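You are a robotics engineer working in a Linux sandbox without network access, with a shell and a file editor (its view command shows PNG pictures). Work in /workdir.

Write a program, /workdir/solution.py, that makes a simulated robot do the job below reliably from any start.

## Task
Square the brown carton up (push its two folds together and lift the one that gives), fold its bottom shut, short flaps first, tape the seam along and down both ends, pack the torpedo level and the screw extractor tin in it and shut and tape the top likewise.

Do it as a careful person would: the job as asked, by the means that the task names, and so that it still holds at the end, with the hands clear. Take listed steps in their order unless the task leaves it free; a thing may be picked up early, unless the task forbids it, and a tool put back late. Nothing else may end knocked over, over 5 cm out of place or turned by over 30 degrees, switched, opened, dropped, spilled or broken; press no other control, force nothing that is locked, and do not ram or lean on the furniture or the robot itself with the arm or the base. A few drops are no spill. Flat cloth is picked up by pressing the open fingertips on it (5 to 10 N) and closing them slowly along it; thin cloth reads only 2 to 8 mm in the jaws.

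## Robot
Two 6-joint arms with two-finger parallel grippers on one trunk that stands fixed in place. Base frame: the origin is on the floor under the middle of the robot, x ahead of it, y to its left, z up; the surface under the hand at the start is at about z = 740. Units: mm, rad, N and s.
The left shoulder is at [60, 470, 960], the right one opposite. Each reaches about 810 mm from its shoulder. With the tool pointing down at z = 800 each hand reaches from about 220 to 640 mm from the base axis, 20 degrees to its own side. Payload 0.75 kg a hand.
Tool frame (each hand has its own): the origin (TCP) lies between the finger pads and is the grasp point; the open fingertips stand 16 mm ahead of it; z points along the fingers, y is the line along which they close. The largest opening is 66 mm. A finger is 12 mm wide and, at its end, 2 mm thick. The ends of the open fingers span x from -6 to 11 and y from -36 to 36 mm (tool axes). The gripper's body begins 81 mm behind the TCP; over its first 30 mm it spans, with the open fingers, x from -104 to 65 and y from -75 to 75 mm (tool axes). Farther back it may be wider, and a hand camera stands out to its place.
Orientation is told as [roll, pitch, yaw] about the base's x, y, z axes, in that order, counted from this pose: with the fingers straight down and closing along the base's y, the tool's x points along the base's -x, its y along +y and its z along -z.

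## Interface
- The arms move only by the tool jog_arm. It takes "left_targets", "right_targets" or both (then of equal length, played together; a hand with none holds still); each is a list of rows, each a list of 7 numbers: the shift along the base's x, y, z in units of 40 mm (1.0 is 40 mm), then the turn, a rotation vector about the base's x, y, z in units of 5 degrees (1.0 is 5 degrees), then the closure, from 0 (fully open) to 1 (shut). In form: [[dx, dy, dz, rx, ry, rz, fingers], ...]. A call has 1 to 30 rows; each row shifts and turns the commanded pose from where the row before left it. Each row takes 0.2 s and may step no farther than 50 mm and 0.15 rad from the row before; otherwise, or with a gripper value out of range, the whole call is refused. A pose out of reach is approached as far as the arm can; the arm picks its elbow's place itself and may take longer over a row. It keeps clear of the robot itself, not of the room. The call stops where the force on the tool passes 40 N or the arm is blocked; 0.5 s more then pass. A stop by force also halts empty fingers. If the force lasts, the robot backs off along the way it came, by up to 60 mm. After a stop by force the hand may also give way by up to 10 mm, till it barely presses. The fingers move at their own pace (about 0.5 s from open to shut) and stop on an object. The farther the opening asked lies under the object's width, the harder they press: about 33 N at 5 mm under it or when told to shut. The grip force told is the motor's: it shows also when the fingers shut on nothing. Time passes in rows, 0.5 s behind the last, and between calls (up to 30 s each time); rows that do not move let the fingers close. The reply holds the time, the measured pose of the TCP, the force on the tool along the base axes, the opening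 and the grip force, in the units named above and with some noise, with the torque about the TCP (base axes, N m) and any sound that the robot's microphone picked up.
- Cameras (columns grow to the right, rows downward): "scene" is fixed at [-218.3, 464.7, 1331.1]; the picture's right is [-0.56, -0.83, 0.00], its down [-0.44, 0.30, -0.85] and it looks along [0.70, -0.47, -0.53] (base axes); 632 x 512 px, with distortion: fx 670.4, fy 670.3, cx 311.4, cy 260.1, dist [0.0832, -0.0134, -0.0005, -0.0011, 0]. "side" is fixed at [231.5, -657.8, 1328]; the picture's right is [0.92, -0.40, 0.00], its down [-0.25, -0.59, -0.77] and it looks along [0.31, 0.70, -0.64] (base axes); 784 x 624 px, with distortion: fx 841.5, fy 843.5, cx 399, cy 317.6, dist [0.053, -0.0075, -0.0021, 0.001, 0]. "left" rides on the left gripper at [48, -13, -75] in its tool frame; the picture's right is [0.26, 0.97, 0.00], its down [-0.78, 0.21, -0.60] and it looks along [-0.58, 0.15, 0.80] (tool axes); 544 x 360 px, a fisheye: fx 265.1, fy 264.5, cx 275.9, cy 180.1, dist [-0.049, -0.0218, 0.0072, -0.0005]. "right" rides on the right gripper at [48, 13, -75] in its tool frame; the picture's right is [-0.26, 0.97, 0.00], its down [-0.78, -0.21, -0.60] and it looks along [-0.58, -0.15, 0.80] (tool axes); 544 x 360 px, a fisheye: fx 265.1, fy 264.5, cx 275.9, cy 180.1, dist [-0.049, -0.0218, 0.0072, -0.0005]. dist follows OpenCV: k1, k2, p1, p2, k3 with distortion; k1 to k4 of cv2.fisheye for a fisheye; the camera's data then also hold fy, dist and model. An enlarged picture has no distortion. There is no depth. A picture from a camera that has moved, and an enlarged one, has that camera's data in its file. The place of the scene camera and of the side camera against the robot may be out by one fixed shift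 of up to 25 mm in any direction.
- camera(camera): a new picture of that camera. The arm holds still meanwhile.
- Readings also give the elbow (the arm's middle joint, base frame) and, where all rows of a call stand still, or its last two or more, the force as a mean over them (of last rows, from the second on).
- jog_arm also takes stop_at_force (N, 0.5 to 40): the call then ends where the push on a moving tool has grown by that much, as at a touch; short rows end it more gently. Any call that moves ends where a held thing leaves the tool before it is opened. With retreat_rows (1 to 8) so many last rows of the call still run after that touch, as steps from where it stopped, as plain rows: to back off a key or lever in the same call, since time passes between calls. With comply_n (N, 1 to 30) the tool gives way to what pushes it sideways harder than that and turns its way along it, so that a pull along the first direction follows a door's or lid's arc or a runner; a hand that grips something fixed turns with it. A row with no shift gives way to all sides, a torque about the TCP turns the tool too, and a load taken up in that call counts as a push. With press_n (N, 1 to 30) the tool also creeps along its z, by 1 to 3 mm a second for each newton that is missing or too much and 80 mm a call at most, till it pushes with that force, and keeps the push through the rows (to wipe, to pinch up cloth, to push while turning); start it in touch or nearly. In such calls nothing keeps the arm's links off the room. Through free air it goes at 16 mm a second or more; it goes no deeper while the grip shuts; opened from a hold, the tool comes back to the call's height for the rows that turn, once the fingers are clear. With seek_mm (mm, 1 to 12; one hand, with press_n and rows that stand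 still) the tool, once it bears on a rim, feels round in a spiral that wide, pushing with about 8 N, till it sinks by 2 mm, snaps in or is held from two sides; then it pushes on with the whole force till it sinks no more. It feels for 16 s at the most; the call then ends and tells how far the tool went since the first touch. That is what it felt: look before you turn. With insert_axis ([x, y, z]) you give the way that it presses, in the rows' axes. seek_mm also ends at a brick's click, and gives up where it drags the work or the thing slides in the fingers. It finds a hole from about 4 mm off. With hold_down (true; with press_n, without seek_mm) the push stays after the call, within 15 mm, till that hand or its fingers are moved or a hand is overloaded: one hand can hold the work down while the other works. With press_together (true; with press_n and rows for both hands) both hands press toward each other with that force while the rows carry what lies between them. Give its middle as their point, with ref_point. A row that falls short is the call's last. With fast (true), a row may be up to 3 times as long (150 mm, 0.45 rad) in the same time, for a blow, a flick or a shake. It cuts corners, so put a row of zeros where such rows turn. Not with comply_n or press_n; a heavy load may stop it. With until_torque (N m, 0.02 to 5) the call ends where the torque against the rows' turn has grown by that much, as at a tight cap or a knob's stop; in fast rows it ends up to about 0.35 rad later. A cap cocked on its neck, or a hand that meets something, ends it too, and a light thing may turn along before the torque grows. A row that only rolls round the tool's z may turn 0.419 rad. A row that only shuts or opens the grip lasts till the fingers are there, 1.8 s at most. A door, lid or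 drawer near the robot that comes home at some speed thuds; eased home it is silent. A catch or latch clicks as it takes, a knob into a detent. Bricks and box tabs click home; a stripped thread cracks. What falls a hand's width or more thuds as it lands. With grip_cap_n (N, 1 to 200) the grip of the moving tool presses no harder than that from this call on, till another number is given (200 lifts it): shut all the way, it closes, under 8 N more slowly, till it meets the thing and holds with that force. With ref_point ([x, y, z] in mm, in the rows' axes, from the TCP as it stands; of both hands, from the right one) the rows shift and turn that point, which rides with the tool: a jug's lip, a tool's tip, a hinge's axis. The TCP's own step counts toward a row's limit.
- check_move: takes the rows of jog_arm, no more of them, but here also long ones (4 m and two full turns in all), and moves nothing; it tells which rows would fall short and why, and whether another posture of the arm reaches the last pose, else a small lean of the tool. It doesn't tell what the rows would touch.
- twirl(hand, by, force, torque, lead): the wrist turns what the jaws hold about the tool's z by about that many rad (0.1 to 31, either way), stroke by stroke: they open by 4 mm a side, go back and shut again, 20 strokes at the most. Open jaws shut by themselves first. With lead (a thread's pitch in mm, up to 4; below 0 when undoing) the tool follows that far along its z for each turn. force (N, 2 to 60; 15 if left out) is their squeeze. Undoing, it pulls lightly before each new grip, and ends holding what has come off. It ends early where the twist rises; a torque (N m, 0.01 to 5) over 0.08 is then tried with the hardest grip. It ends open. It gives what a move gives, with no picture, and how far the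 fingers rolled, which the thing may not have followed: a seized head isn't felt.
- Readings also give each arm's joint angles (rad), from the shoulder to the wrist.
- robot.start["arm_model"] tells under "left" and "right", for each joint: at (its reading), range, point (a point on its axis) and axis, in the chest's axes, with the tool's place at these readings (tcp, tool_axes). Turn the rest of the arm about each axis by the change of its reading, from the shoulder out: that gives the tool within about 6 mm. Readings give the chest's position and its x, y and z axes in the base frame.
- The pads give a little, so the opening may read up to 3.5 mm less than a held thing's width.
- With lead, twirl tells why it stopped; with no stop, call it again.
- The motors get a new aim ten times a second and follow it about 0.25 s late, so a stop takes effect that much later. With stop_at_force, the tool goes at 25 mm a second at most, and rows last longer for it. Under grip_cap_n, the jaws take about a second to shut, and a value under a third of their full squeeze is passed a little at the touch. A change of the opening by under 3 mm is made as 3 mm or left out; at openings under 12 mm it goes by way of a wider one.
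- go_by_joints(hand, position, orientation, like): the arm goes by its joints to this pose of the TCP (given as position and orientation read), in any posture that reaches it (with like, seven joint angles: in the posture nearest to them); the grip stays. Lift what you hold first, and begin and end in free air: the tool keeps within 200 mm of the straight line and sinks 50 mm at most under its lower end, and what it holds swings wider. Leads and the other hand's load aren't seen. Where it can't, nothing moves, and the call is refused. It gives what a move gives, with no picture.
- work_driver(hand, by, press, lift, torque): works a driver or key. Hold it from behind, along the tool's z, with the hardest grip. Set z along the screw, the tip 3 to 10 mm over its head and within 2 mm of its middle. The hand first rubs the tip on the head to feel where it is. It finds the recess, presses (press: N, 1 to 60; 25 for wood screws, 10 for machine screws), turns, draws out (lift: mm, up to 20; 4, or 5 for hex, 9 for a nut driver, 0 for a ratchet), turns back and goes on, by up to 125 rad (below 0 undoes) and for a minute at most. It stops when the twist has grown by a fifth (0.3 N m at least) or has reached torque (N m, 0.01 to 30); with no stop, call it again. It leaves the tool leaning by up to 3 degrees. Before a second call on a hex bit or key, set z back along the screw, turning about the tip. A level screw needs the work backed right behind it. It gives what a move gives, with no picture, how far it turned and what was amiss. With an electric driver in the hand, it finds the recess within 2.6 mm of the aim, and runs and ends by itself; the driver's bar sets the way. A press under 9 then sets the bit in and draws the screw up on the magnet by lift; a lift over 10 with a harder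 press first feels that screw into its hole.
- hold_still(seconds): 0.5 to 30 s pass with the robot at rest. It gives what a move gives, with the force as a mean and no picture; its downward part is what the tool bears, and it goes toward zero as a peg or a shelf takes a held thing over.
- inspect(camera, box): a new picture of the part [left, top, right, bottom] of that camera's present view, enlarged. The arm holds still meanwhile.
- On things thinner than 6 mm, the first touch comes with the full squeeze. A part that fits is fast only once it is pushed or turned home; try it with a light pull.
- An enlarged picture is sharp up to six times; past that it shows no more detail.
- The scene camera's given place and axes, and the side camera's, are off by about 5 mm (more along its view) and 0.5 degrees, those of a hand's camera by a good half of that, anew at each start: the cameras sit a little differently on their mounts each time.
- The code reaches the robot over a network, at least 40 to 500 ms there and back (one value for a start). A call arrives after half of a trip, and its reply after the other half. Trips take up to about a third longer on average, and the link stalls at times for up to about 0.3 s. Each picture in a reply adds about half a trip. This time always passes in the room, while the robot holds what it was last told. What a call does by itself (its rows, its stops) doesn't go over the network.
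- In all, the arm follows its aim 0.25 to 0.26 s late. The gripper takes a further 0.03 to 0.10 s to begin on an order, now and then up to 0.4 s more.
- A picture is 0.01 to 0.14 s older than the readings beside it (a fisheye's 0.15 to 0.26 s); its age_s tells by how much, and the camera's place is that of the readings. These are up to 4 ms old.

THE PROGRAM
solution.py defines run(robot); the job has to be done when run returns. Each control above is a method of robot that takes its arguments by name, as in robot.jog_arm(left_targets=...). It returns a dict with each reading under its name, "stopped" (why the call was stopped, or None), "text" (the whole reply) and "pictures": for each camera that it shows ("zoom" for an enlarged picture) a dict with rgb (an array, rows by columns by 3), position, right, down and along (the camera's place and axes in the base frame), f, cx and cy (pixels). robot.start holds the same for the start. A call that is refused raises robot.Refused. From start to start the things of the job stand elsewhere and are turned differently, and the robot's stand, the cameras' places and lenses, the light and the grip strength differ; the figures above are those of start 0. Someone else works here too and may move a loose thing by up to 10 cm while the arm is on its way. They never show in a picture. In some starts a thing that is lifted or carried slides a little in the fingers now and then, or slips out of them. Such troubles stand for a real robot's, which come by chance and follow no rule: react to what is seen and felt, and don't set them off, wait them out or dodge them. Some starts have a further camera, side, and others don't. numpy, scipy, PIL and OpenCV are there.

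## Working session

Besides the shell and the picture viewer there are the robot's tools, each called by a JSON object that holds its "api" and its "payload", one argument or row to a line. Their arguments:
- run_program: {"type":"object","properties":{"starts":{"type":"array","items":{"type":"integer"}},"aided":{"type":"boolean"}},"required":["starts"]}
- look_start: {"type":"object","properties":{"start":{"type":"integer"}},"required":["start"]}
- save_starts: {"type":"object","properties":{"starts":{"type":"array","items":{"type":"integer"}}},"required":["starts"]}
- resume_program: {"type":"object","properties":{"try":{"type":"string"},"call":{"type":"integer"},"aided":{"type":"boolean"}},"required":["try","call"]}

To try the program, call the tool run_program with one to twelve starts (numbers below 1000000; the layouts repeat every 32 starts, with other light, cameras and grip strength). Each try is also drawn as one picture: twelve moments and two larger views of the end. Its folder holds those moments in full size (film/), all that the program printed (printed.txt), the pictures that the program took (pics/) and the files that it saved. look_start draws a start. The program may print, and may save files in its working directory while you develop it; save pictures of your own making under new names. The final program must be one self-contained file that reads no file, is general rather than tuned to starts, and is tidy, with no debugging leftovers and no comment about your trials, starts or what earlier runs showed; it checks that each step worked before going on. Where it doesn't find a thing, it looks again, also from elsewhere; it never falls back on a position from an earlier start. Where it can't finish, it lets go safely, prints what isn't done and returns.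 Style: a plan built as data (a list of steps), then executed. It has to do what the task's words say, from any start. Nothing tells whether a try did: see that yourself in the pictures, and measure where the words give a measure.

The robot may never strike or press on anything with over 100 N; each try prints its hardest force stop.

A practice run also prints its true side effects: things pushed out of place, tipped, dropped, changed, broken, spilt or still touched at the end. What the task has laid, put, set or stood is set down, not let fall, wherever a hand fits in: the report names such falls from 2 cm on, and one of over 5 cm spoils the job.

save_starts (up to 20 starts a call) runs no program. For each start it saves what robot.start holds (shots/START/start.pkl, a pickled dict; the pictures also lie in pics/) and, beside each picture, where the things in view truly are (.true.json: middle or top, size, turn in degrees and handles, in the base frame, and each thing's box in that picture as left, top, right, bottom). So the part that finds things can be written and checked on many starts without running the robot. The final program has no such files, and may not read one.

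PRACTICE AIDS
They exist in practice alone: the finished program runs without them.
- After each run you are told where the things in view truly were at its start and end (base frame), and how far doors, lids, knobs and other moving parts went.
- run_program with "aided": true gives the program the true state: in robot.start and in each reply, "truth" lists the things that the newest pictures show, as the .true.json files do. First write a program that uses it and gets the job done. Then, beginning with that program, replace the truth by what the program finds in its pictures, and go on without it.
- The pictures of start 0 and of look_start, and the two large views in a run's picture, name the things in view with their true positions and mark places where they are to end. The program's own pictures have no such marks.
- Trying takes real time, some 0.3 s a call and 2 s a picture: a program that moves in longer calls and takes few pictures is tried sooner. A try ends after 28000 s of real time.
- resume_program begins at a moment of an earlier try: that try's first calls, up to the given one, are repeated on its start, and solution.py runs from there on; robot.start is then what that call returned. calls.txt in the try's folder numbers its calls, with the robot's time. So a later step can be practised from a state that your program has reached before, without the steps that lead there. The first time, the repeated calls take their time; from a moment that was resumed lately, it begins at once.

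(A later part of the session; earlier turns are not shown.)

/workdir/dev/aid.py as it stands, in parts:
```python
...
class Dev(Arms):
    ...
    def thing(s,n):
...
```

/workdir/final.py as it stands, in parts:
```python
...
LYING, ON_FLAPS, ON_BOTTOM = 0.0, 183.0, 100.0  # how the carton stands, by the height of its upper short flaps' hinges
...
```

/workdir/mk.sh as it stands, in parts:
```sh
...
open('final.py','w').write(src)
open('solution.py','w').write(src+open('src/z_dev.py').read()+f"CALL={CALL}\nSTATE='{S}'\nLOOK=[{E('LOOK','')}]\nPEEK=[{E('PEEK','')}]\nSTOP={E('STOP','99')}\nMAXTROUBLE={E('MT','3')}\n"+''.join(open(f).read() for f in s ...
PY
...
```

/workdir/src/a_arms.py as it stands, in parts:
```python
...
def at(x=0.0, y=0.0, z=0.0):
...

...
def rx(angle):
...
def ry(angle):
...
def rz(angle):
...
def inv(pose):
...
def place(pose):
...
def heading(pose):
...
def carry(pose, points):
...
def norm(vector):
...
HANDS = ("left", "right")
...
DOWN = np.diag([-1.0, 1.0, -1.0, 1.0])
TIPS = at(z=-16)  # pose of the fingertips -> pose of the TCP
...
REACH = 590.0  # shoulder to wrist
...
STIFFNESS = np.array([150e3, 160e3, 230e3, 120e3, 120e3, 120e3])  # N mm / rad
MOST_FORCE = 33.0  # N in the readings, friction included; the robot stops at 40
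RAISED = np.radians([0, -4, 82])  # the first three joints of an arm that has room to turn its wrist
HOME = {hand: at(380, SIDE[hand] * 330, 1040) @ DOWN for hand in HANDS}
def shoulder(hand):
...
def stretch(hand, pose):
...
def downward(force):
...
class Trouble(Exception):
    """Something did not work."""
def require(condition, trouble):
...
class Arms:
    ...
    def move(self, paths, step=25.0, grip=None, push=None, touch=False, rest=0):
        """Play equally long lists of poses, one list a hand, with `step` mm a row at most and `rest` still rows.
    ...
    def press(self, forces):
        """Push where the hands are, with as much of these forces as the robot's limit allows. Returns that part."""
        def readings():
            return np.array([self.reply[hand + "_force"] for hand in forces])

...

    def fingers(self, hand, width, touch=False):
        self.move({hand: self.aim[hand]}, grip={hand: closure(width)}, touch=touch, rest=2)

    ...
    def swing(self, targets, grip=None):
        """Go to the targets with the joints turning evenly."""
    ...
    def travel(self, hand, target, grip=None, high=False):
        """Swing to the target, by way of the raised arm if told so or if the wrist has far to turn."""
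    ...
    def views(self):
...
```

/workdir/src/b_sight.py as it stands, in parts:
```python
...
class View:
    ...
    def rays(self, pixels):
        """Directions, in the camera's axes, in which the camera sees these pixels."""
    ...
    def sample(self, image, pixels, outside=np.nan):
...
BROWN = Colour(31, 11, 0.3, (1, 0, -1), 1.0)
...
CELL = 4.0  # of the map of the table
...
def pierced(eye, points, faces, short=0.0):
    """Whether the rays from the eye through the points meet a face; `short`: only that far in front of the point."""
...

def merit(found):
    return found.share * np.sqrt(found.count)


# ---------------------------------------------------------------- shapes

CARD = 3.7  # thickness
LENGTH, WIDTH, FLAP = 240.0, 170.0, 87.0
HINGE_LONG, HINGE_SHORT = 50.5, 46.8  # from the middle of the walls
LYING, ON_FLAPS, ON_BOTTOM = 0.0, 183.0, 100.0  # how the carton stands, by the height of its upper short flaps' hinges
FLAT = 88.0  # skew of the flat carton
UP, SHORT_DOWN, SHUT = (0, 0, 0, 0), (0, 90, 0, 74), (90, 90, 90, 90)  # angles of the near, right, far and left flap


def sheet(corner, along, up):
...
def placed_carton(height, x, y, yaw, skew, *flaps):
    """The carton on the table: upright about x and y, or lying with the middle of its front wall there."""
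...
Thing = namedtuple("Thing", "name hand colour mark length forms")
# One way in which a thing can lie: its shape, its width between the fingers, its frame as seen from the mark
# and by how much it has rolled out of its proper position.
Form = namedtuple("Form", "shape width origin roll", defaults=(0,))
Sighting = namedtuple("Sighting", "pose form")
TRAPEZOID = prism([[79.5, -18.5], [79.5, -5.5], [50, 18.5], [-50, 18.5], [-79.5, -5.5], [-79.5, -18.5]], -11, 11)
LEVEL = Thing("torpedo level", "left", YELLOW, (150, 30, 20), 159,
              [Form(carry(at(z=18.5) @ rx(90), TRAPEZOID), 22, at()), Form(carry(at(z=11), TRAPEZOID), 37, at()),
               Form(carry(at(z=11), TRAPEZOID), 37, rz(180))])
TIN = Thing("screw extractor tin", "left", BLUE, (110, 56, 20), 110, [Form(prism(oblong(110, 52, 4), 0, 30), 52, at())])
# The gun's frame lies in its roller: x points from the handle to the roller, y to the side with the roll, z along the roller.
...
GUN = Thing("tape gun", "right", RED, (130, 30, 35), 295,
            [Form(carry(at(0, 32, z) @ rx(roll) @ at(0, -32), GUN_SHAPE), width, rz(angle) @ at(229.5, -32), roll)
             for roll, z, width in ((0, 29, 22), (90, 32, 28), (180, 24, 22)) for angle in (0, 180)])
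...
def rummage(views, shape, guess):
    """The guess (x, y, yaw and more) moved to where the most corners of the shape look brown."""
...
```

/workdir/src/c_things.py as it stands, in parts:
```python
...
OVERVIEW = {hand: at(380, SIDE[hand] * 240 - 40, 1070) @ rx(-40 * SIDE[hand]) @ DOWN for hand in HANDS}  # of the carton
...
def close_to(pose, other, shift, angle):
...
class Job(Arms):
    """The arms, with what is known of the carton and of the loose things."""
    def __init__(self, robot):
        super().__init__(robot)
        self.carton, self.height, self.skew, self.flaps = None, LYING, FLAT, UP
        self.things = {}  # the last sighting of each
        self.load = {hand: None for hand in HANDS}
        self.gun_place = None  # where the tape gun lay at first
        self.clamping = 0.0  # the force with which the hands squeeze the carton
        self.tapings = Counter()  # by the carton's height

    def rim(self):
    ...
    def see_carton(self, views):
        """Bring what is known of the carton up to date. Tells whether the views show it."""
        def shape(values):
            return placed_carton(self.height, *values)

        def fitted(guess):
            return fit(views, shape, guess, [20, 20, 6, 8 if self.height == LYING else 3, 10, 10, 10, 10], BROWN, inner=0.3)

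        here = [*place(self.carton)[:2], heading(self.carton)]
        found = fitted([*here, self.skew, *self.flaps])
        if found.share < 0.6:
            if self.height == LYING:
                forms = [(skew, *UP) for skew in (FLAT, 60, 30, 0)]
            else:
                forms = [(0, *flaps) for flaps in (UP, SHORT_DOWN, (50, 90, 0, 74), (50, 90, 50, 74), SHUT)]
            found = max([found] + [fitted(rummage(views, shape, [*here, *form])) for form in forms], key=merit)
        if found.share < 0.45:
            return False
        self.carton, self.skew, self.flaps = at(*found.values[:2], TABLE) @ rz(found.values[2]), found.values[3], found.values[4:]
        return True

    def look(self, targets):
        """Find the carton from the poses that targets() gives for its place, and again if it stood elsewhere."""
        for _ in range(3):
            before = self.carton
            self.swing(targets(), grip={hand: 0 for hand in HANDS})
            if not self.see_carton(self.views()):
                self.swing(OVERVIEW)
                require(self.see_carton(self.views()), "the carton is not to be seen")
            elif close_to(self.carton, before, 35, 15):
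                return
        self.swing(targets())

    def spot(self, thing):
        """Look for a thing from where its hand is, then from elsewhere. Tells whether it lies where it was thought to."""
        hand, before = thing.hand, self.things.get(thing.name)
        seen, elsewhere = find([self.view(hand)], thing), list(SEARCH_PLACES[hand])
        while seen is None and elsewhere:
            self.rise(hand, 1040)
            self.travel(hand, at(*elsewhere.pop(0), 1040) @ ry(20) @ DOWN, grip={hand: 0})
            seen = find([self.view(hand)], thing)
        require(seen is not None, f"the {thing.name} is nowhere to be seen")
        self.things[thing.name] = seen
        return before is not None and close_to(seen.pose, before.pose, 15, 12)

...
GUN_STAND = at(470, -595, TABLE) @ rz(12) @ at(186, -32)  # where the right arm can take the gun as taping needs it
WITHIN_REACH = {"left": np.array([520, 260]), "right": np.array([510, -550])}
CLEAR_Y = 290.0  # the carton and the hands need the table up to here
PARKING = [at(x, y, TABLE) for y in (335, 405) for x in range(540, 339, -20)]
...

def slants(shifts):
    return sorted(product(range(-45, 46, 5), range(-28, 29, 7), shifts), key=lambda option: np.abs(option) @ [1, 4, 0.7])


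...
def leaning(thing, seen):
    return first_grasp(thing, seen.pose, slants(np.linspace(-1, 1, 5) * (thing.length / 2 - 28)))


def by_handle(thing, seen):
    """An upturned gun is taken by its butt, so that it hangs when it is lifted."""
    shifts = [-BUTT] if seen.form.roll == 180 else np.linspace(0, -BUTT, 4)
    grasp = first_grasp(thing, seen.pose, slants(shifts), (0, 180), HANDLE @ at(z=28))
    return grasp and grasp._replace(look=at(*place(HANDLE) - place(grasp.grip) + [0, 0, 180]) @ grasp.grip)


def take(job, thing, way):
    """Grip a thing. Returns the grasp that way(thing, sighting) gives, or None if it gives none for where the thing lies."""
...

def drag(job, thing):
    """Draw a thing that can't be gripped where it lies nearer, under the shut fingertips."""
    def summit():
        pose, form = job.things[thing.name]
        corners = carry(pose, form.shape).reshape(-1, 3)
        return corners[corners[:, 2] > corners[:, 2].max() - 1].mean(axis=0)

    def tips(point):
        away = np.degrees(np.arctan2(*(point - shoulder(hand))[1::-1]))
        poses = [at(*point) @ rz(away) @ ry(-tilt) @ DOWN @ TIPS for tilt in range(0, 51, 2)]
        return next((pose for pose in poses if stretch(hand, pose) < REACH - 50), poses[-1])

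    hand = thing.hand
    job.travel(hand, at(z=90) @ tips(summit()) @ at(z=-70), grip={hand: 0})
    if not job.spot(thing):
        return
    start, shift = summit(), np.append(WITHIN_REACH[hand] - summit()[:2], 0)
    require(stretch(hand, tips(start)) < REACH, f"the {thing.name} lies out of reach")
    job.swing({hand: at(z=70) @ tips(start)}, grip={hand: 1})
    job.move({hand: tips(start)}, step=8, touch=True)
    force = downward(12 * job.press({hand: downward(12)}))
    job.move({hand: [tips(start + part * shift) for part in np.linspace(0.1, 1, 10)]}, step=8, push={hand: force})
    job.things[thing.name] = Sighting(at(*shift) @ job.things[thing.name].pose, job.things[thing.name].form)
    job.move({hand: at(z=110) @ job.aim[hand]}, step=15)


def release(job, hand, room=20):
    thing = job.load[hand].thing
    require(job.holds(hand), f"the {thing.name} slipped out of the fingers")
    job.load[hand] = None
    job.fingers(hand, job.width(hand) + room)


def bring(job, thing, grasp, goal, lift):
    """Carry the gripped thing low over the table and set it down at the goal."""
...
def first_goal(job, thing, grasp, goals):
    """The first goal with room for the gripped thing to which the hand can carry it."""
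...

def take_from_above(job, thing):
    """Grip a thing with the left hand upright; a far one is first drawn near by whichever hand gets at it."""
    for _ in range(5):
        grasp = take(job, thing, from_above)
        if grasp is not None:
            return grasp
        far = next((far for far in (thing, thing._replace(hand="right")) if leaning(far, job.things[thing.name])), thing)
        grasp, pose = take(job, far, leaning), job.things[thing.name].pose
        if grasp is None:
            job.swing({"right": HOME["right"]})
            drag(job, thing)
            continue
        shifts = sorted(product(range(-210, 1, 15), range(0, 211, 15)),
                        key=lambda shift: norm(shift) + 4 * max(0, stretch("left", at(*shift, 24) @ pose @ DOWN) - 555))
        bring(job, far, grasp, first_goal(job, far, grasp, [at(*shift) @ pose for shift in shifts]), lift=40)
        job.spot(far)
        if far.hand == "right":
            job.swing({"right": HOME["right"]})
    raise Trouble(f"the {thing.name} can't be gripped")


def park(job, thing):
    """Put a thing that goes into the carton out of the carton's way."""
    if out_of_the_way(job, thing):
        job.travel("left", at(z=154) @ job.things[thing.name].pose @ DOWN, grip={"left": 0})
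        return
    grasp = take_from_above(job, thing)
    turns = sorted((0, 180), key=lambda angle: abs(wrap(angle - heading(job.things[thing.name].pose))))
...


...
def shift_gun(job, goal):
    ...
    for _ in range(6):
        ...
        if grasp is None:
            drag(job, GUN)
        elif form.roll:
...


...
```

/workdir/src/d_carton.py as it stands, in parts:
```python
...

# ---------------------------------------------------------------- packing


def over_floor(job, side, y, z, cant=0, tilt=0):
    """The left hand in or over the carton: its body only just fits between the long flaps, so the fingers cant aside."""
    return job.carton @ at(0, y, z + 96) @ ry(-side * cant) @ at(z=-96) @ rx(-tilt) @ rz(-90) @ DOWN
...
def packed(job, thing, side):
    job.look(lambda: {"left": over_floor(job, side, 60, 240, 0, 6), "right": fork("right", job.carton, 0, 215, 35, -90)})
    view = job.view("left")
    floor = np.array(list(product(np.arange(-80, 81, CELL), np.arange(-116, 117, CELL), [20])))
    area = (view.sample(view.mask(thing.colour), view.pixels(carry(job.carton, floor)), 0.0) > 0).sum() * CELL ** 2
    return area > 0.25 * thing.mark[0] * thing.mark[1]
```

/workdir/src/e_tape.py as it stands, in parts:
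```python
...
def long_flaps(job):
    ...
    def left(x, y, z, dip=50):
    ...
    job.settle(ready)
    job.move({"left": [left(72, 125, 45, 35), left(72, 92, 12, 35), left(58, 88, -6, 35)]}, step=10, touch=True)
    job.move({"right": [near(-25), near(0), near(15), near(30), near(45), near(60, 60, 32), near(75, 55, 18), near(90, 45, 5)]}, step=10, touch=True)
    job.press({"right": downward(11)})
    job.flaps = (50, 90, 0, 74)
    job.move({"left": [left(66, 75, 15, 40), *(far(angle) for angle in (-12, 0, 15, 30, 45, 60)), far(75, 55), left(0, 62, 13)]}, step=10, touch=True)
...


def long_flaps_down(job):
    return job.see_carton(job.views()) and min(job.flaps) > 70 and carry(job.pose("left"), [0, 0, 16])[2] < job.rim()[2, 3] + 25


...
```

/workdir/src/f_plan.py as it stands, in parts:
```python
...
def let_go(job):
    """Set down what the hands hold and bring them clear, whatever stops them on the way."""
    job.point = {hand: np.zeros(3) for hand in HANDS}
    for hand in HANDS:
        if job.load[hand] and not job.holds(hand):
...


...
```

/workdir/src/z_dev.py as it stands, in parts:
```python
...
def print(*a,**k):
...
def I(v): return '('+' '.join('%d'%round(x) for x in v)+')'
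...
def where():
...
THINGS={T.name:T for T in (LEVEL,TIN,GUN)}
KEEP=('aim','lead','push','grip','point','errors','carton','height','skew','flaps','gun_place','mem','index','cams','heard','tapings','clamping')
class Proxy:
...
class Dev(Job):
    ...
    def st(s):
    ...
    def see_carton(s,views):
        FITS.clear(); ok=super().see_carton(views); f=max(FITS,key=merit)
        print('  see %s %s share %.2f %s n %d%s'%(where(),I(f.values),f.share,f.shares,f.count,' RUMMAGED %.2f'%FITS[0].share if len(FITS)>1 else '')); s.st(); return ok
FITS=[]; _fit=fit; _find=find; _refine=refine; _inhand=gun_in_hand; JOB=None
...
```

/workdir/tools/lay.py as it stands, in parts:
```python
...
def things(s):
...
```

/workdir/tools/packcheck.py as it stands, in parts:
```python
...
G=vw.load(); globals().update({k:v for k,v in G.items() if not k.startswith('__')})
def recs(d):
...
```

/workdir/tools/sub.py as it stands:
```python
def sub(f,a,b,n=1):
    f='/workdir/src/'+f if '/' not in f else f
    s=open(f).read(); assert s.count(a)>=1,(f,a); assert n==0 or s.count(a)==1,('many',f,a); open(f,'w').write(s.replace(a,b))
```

```bash
cd /workdir && rm -rf old/src_087 && cp -r src old/src_087 && python3 - <<'E'
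import sys; sys.path.insert(0,'tools')
from sub import sub
import re
# press
sub('a_arms.py','MOST_FORCE = 33.0  # N in the readings, friction included; the robot stops at 40','ENOUGH_FORCE = 27.0  # N in the readings, friction included; the robot stops at 40')
s=open('src/a_arms.py').read()
a=s.index('        def readings():'); b=s.index('    def fingers(')
s=s[:a]+'''        for part in np.linspace(0.5, 1, 4):
            self.move({hand: self.aim[hand] for hand in forces}, push={hand: part * force for hand, force in forces.items()}, rest=2)
            if max(norm(self.reply[hand + "_force"]) for hand in forces) > ENOUGH_FORCE:
                break
        return part

'''+s[b:]
open('src/a_arms.py','w').write(s)
# forms
sub('b_sight.py','''def merit(found):
    return found.share * np.sqrt(found.count)
''','''def merit(found):
    return found.share * np.sqrt(found.count)


def coverage(views, faces):
    """How much of the brown in the views a shape covers, less what else it covers: 1 at best."""
    covered, brown = 0.0, 1.0
    for view in views:
        mask = view.mask(BROWN)[::8, ::8]
        pixels = 8 * np.indices(mask.shape).reshape(2, -1)[::-1].T
        covered += mask.ravel() @ pierced(place(view.pose), carry(view.pose, view.rays(pixels)), faces)
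        brown += (mask > 0).sum()
    return covered / brown
''')
sub('b_sight.py','''UP, SHORT_DOWN, SHUT = (0, 0, 0, 0), (0, 90, 0, 74), (90, 90, 90, 90)  # angles of the near, right, far and left flap
''','''# angles of the near, right, far and left flap
UP, SHORT_DOWN, NEAR_AJAR, AJAR, SHUT = (0, 0, 0, 0), (0, 90, 0, 74), (50, 90, 0, 74), (50, 90, 50, 74), (90, 90, 90, 90)
''')
sub('b_sight.py','''# One way in which a thing can lie: its shape, its width between the fingers, its frame as seen from the mark
# and by how much it has rolled out of its proper position.
Form = namedtuple("Form", "shape width origin roll", defaults=(0,))''','''# One way in which a thing can lie: its shape, its width between the fingers, how far they may cant across it,
# its frame as seen from the mark and by how much it has rolled out of its proper position.
Form = namedtuple("Form", "shape width cant origin roll", defaults=(at(), 0))''')
sub('b_sight.py','''[Form(carry(at(z=18.5) @ rx(90), TRAPEZOID), 22, at()), Form(carry(at(z=11), TRAPEZOID), 37, at()),
               Form(carry(at(z=11), TRAPEZOID), 37, rz(180))])''','''[Form(carry(at(z=18.5) @ rx(90), TRAPEZOID), 22, 21), Form(carry(at(z=11), TRAPEZOID), 37, 7),
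               Form(carry(at(z=11), TRAPEZOID), 37, 7, rz(180))])''')
sub('b_sight.py','0, 30), 52, at())])','0, 30), 52, 14)])')
sub('b_sight.py','GUN_SHAPE), width, rz(angle)','GUN_SHAPE), width, 28, rz(angle)')
sub('c_things.py','''        self.things = {}  # the last''','''        self.sure = True  # that the carton has not been pushed about since it was last seen
        self.creased = set()  # the carton's heights at which its long flaps have been folded
        self.things = {}  # the last''')
sub('c_things.py','''        if found.share < 0.6:
            if self.height == LYING:
                forms = [(skew, *UP) for skew in (FLAT, 60, 30, 0)]
            else:
                forms = [(0, *flaps) for flaps in (UP, SHORT_DOWN, (50, 90, 0, 74), (50, 90, 50, 74), SHUT)]
            found = max([found] + [fitted(rummage(views, shape, [*here, *form])) for form in forms], key=merit)
        if found.share < 0.45:
            return False
''','''        if found.share < 0.6 or worth(found) < 0.95:
            if self.height == LYING:
                forms = [(skew, *UP) for skew in (FLAT, 60, 30, 0)]
            else:
                forms = [(0, *flaps) for flaps in [UP, SHORT_DOWN] + [NEAR_AJAR, AJAR, SHUT] * (self.height in self.creased)]
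            found = max([found] + [fitted(rummage(views, shape, [*here, *form])) for form in forms], key=worth)
        if found.share < 0.42 or worth(found) < 0.75:
            return False
''')
sub('c_things.py','''        here = [*place(self.carton)[:2], heading(self.carton)]
''','''        def worth(found):
            return coverage(views, shape(found.values)) + found.share / 3

        here = [*place(self.carton)[:2], heading(self.carton)]
''')
s=open('src/c_things.py').read()
a=s.index('    def look(self'); b=s.index('    def spot(')
s=s[:a]+'''    def look(self, targets):
        """Find the carton from the poses that targets() gives for its place; in doubt, first from high above."""
        for _ in range(3):
            if not self.sure:
                self.swing(OVERVIEW, grip={hand: 0 for hand in HANDS})
                require(self.see_carton(self.views()), "the carton is not to be seen")
            before = self.carton
            self.swing(targets(), grip={hand: 0 for hand in HANDS})
            self.sure = self.see_carton(self.views()) and close_to(self.carton, before, 35, 15)
            if self.sure:
                return
        require(close_to(self.carton, before, 35, 15), "the carton is not found twice in one place")

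'''+s[b:]
a=s.index('def drag('); b=s.index('def release(')
s=s[:a]+'''def rake(job, thing):
    """Draw a thing that can't be gripped where it lies nearer, with the shut fingertips behind it or else on it."""
    hand, (pose, form) = thing.hand, job.things[thing.name]
    top = form.shape[form.shape[..., 2] > form.shape[..., 2].max() - 1]
    summit = carry(pose, top.mean(axis=0))
    frame = at(*summit) @ rz(np.degrees(np.arctan2(*(summit - shoulder(hand))[1::-1])))

    def tips(x, z=0):
        poses = [frame @ at(x, 0, z) @ ry(-tilt) @ DOWN @ TIPS for tilt in range(0, 57, 2)]
        return next((pose for pose in poses if stretch(hand, pose) < REACH - 50), poses[-1])

    behind = 18 + min(np.ptp(top, axis=0)[:2] / 2 / (np.abs(inv(pose) @ frame)[:2, 0] + 1e-6))
    start = behind if stretch(hand, tips(behind)) < REACH + 5 else 0
    require(stretch(hand, tips(0)) < REACH, f"the {thing.name} lies out of reach")
    job.travel(hand, tips(start, 70), grip={hand: 1})
    job.move({hand: tips(start)}, step=8, touch=True)
    force = downward(12 * job.press({hand: downward(12)}))
    job.move({hand: [tips(start - way) for way in range(20, 141, 20)]}, step=8, push={hand: force})
    job.move({hand: at(z=90) @ job.aim[hand]}, step=15)
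    job.swing({hand: frame @ at(-260, 0, 200) @ DOWN}, grip={hand: 0})
    job.spot(thing)


'''+s[b:]
open('src/c_things.py','w').write(s)
sub('c_things.py','''WITHIN_REACH = {"left": np.array([520, 260]), "right": np.array([510, -550])}
''','')
sub('c_things.py','''def slants(shifts):
    return sorted(product(range(-45, 46, 5), range(-28, 29, 7), shifts)''','''def slants(form, shifts):
    return sorted(product(range(-45, 46, 5), range(-form.cant, form.cant + 1, 7), shifts)''')
sub('c_things.py','slants(np.linspace(-1, 1, 5)','slants(seen.form, np.linspace(-1, 1, 5)')
sub('c_things.py','slants(shifts), (0, 180)','slants(seen.form, shifts), (0, 180)')
sub('c_things.py','            drag(job, GUN)','            rake(job, GUN)')
s=open('src/c_things.py').read()
a=s.index('def take_from_above('); b=s.index('def park(')
s=s[:a]+'''def draw_near(job, thing):
    """Bring a far thing nearer to the left shoulder with the thing's hand."""
    grasp = take(job, thing, leaning)
    if grasp is None:
        return rake(job, thing)
    pose = job.things[thing.name].pose
    shifts = sorted(product(range(-210, 1, 15), range(0, 211, 15)),
                    key=lambda shift: norm(shift) + 4 * max(0, stretch("left", at(*shift, 24) @ pose @ DOWN) - 555))
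    bring(job, thing, grasp, first_goal(job, thing, grasp, [at(*shift) @ pose for shift in shifts]), lift=40)
    job.spot(thing)


def take_from_above(job, thing):
    """Grip a thing with the left hand upright; a far one is first drawn near by whichever hand gets at it."""
    for _ in range(5):
        grasp, seen = take(job, thing, from_above), job.things[thing.name]
        if grasp is not None:
            return grasp
        nearer = min(HANDS, key=lambda hand: stretch(hand, seen.pose))
        hand = next((hand for hand in HANDS if leaning(thing._replace(hand=hand), seen)), nearer)
        if hand == "right":
            job.travel("left", HOME["left"])
        draw_near(job, thing._replace(hand=hand))
        if hand == "right":
            job.travel("right", HOME["right"])
    raise Trouble(f"the {thing.name} can't be gripped")


'''+s[b:]
open('src/c_things.py','w').write(s)
sub('z_dev.py',"'drag'}","'rake'}")
sub('z_dev.py',"'clamping')","'clamping','sure','creased')")
sub('z_dev.py',"""FITS.clear(); ok=super().see_carton(views); f=max(FITS,key=merit)
        print('  see %s %s share %.2f %s n %d%s'%(where(),I(f.values),f.share,f.shares,f.count,' RUMMAGED %.2f'%FITS[0].share if len(FITS)>1 else ''))""","""FITS.clear(); ok=super().see_carton(views); C=[coverage(views,placed_carton(s.height,*f.values)) for f in FITS]; k=int(np.argmax([c+f.share/3 for c,f in zip(C,FITS)])); f=FITS[k]
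        print('  see %s %s share %.2f %s n %d cov %.2f%s%s'%(where(),I(f.values),f.share,f.shares,f.count,C[k],' RUMMAGED %.2f/%.2f'%(FITS[0].share,C[0]) if len(FITS)>1 else '','' if ok else ' UNSEEN'))""")
sub('f_plan.py','''    job.point = {hand: np.zeros(3) for hand in HANDS}
''','''    job.point, job.sure = {hand: np.zeros(3) for hand in HANDS}, False
''')
sub('e_tape.py','''    job.move({"left": [left(72, 125, 45, 35)''','''    job.creased.add(job.height)
    job.move({"left": [left(72, 125, 45, 35)''')
sub('e_tape.py','job.flaps = (50, 90, 0, 74)','job.flaps = NEAR_AJAR')
sub('e_tape.py','''    return job.see_carton(job.views()) and min(job.flaps) > 70 and carry(job.pose("left"), [0, 0, 16])[2] < job.rim()[2, 3] + 25
''','''    borne = -8 < carry(inv(job.rim()) @ job.pose("left"), [0, 0, 16])[2] < 25
    return borne and job.see_carton(job.views()) and min(job.flaps) > 70
''')
s=open('src/d_carton.py').read()
a=s.index('    view = job.view("left")\n    floor')
s=s[:a]+'''    view = job.view("left")
    pixels = view.pixels(carry(job.carton, list(product(np.arange(-80, 81, CELL), np.arange(-116, 117, CELL), [20]))))
    red, blue = (view.sample(cv2.GaussianBlur(view.rgb[..., k], (0, 0), 1.5), pixels, 0.0) + 0.003 for k in (0, 2))
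    blueness, (least, most) = (blue / red)[red + blue > 0.06], BLUENESS[thing.name]
    blueness /= np.median(blueness)
    return ((least < blueness) & (blueness < most)).sum() * CELL ** 2 > 0.4 * thing.mark[0] * thing.mark[1]
'''
s=s.replace('''# ---------------------------------------------------------------- packing

''','''# ---------------------------------------------------------------- packing

BLUENESS = {TIN.name: (1.8, np.inf), LEVEL.name: (0, 0.48)}  # against the card's; it holds in shade and in glare

''')
open('src/d_carton.py','w').write(s)
E
./mk.sh; grep -hE 'long_flaps:(17|28)' runs/08[47]_start*/log.txt | awk '{print $2, $6}' | sed 's/)//' | awk '{k=$1; z=$2; if(z>900) z-=83; a[k]=a[k]" "z-840} END{for(k in a) print k,a[k]}'
```

```text
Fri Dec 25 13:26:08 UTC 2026
long_flaps:17  -917 -915 -912 -907 -901 -906 -906 -906 -907 -917 -918
long_flaps:28  -908 -915 -910 -917 -910 -915 -910 -914 -907 -917 -913 -915 -912 -916 -909 -916 -909 -914 -914 -914 -916 -916 -907 -907 -911 -911 -916 -916 -914 -914 -918 -918 -907 -907 -916 -916 -916 -916 -913 -913 -912 -912 -914 -913 -912 -912 -915 -914 -913 -913 -918 -917 -911 -911 -917 -917
```

```bash
cd /workdir && grep -hE 'long_flaps:(17|28)' runs/08[47]_start*/log.txt | awk '{z=$7; sub(/\)/,"",z); z+=0; if(z>890) z-=83; printf "%d ", z-840-12} END{print ""}'; cat > tools/covs.py <<'E'
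import sys,os; os.environ['OMP_NUM_THREADS']='1'; os.environ['OPENBLAS_NUM_THREADS']='1'; sys.path.insert(0,'tools')
from packcheck import *
from multiprocessing import Pool
cv2.setNumThreads(1)
def one(a):
    d,rs=a; st=rs[0]['state']; views=[vw.view(r,G) for r in rs]
    j=Job.__new__(Job); j.__dict__.update(st); j.creased={h for h,i in ((ON_FLAPS,10),(ON_BOTTOM,21)) if st['index']>=i or (st['index']==i-1 and 'down' in rs[0]['where']) or st['tapings'][h]}
    F=[]; f0=G['fit']
    def fit2(*a,**k): F.append(f0(*a,**k)); return F[-1]
    G['fit']=fit2
    try: ok=j.see_carton(views)
    finally: G['fit']=f0
    C=[coverage(views,placed_carton(j.height,*f.values)) for f in F]; k=int(np.argmax([c+f.share/3 for c,f in zip(C,F)]))
    T={**rs[0]['T'],**rs[1]['T']}; e='bottom' if j.height==ON_FLAPS else 'top'
    tr=[round(T[f'{n} {e} flap']['now']) if f'{n} {e} flap' in T else -1 for n in ('front','right','back','left')]
    return dict(d=d[5:],call=rs[0]['call'],where=rs[0]['where'],h=j.height,ok=ok,n=len(F),share=F[k].share,cov=C[k],v=F[k].values.round(),true=tr,first=(F[0].share,C[0]))
if __name__=='__main__':
    J=[]
    for d in sorted(sum((glob.glob('runs/%s'%k) for k in sys.argv[1:]),[])):
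        R=recs(d)
        for a,b in zip(R,R[1:]):
            if a['hand']=='left' and b['hand']=='right' and b['call']==a['call']+1 and a['state']['index']>0: J.append((d,[a,b]))
    with Pool() as p: out=p.map(one,J,1)
    import collections
    W=collections.defaultdict(list)
    for o in out: W[(o['h'],o['where'].split('/')[-1].split(':')[0])].append(o)
    for k,v in sorted(W.items()): print(k,len(v),'rummaged',sum(o['n']>1 for o in v),'unseen',sum(not o['ok'] for o in v),'cov',np.percentile([o['cov'] for o in v],[0,10,50]).round(2),'share',np.percentile([o['share'] for o in v],[0,10,50]).round(2))
    for o in out:
        if not o['ok'] or (o['h'] and any(abs(o['v'][4+k]-o['true'][k])>30 for k in (0,2) if o['true'][k]>=0)): print(o['d'],o['call'],o['where'],o['ok'],'%.2f/%.2f'%(o['share'],o['cov']),o['v'],o['true'])
E
time timeout 570 python3 tools/covs.py '087_start*' 084_start0 084_start26 084_start7 084_start21
```

```text
13 12 14 13 12 13 12 13 12 13 13 12 12 12 13 13 12 13 12 13 12 13 12 12 11 15 14 -9 -34 15 14 14 14 14 14 13 13 14 13 14 14 14 14 13 12 13 13 13 13 13 12 12 12 12 12 14 13 13 13 14 14 14 13 13 12 12 11 
(0.0, 'is_square') 33 rummaged 3 unseen 0 cov [0.86 0.87 0.89] share [0.81 0.82 0.87]
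(0.0, 'lies_ready') 24 rummaged 0 unseen 0 cov [0.81 0.84 0.88] share [0.8  0.87 0.93]
(0.0, 'square') 2 rummaged 0 unseen 0 cov [0.89 0.89 0.89] share [0.92 0.93 0.94]
(100.0, 'long_flaps') 13 rummaged 0 unseen 0 cov [0.88 0.9  0.92] share [0.76 0.77 0.81]
(100.0, 'long_flaps_down') 13 rummaged 0 unseen 0 cov [0.91 0.92 0.94] share [0.67 0.71 0.79]
(100.0, 'packed') 63 rummaged 0 unseen 0 cov [0.78 0.79 0.83] share [0.77 0.8  0.87]
(100.0, 'short_flaps') 13 rummaged 0 unseen 0 cov [0.81 0.83 0.87] share [0.77 0.78 0.8 ]
(100.0, 'short_flaps_down') 13 rummaged 0 unseen 0 cov [0.83 0.84 0.86] share [0.72 0.75 0.81]
(100.0, 'stands_at') 26 rummaged 0 unseen 0 cov [0.82 0.83 0.85] share [0.6  0.67 0.76]
(100.0, 'stands_open') 14 rummaged 0 unseen 0 cov [0.82 0.84 0.87] share [0.77 0.77 0.81]
(100.0, 'taped') 12 rummaged 0 unseen 0 cov [0.85 0.89 0.91] share [0.7  0.71 0.74]
(183.0, 'long_flaps') 19 rummaged 2 unseen 0 cov [0.86 0.87 0.92] share [0.43 0.68 0.76]
(183.0, 'long_flaps_down') 19 rummaged 1 unseen 1 cov [0.53 0.9  0.94] share [0.54 0.65 0.73]
(183.0, 'short_flaps_down') 15 rummaged 0 unseen 0 cov [0.86 0.87 0.88] share [0.77 0.77 0.82]
(183.0, 'stands_at') 74 rummaged 9 unseen 1 cov [0.73 0.78 0.84] share [0.28 0.62 0.73]
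(183.0, 'taped') 18 rummaged 0 unseen 0 cov [0.88 0.89 0.91] share [0.78 0.8  0.84]
(183.0, 'turn_over') 14 rummaged 0 unseen 0 cov [0.87 0.91 0.93] share [0.79 0.82 0.86]
087_start15 146 long_flaps_down:1 False 0.54/0.53 [341. -93.  56.   1.  93.  89.  93.  90.] [0, 90, 0, 119]
087_start15 199 swivel:2/stands_at:1 False 0.28/0.73 [ 327. -143.  -45.    0.   76.   89.   75.   90.] [0, 90, 10, 71]
real	1m9.639s
user	2m14.970s
sys	0m1.926s
```

```bash
cd /workdir && python3 - <<'E'
import sys; sys.path.insert(0,'tools')
from sub import sub
sub('e_tape.py','borne = -8 < carry','borne = 0 < carry')
E
MT=5 ./mk.sh && timeout 300 python3 tools/fake.py smoke 2>&1 | tail -5
```

```text
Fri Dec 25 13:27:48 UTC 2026
STEP 23 lay the tape gun down after the top t=767/23
STEP 24 look the top's tape over t=789/23
CHECK FAILED
STEP 25 put the tape gun back in its place t=812/24
STEP 26 bring the hands clear t=827/25
```

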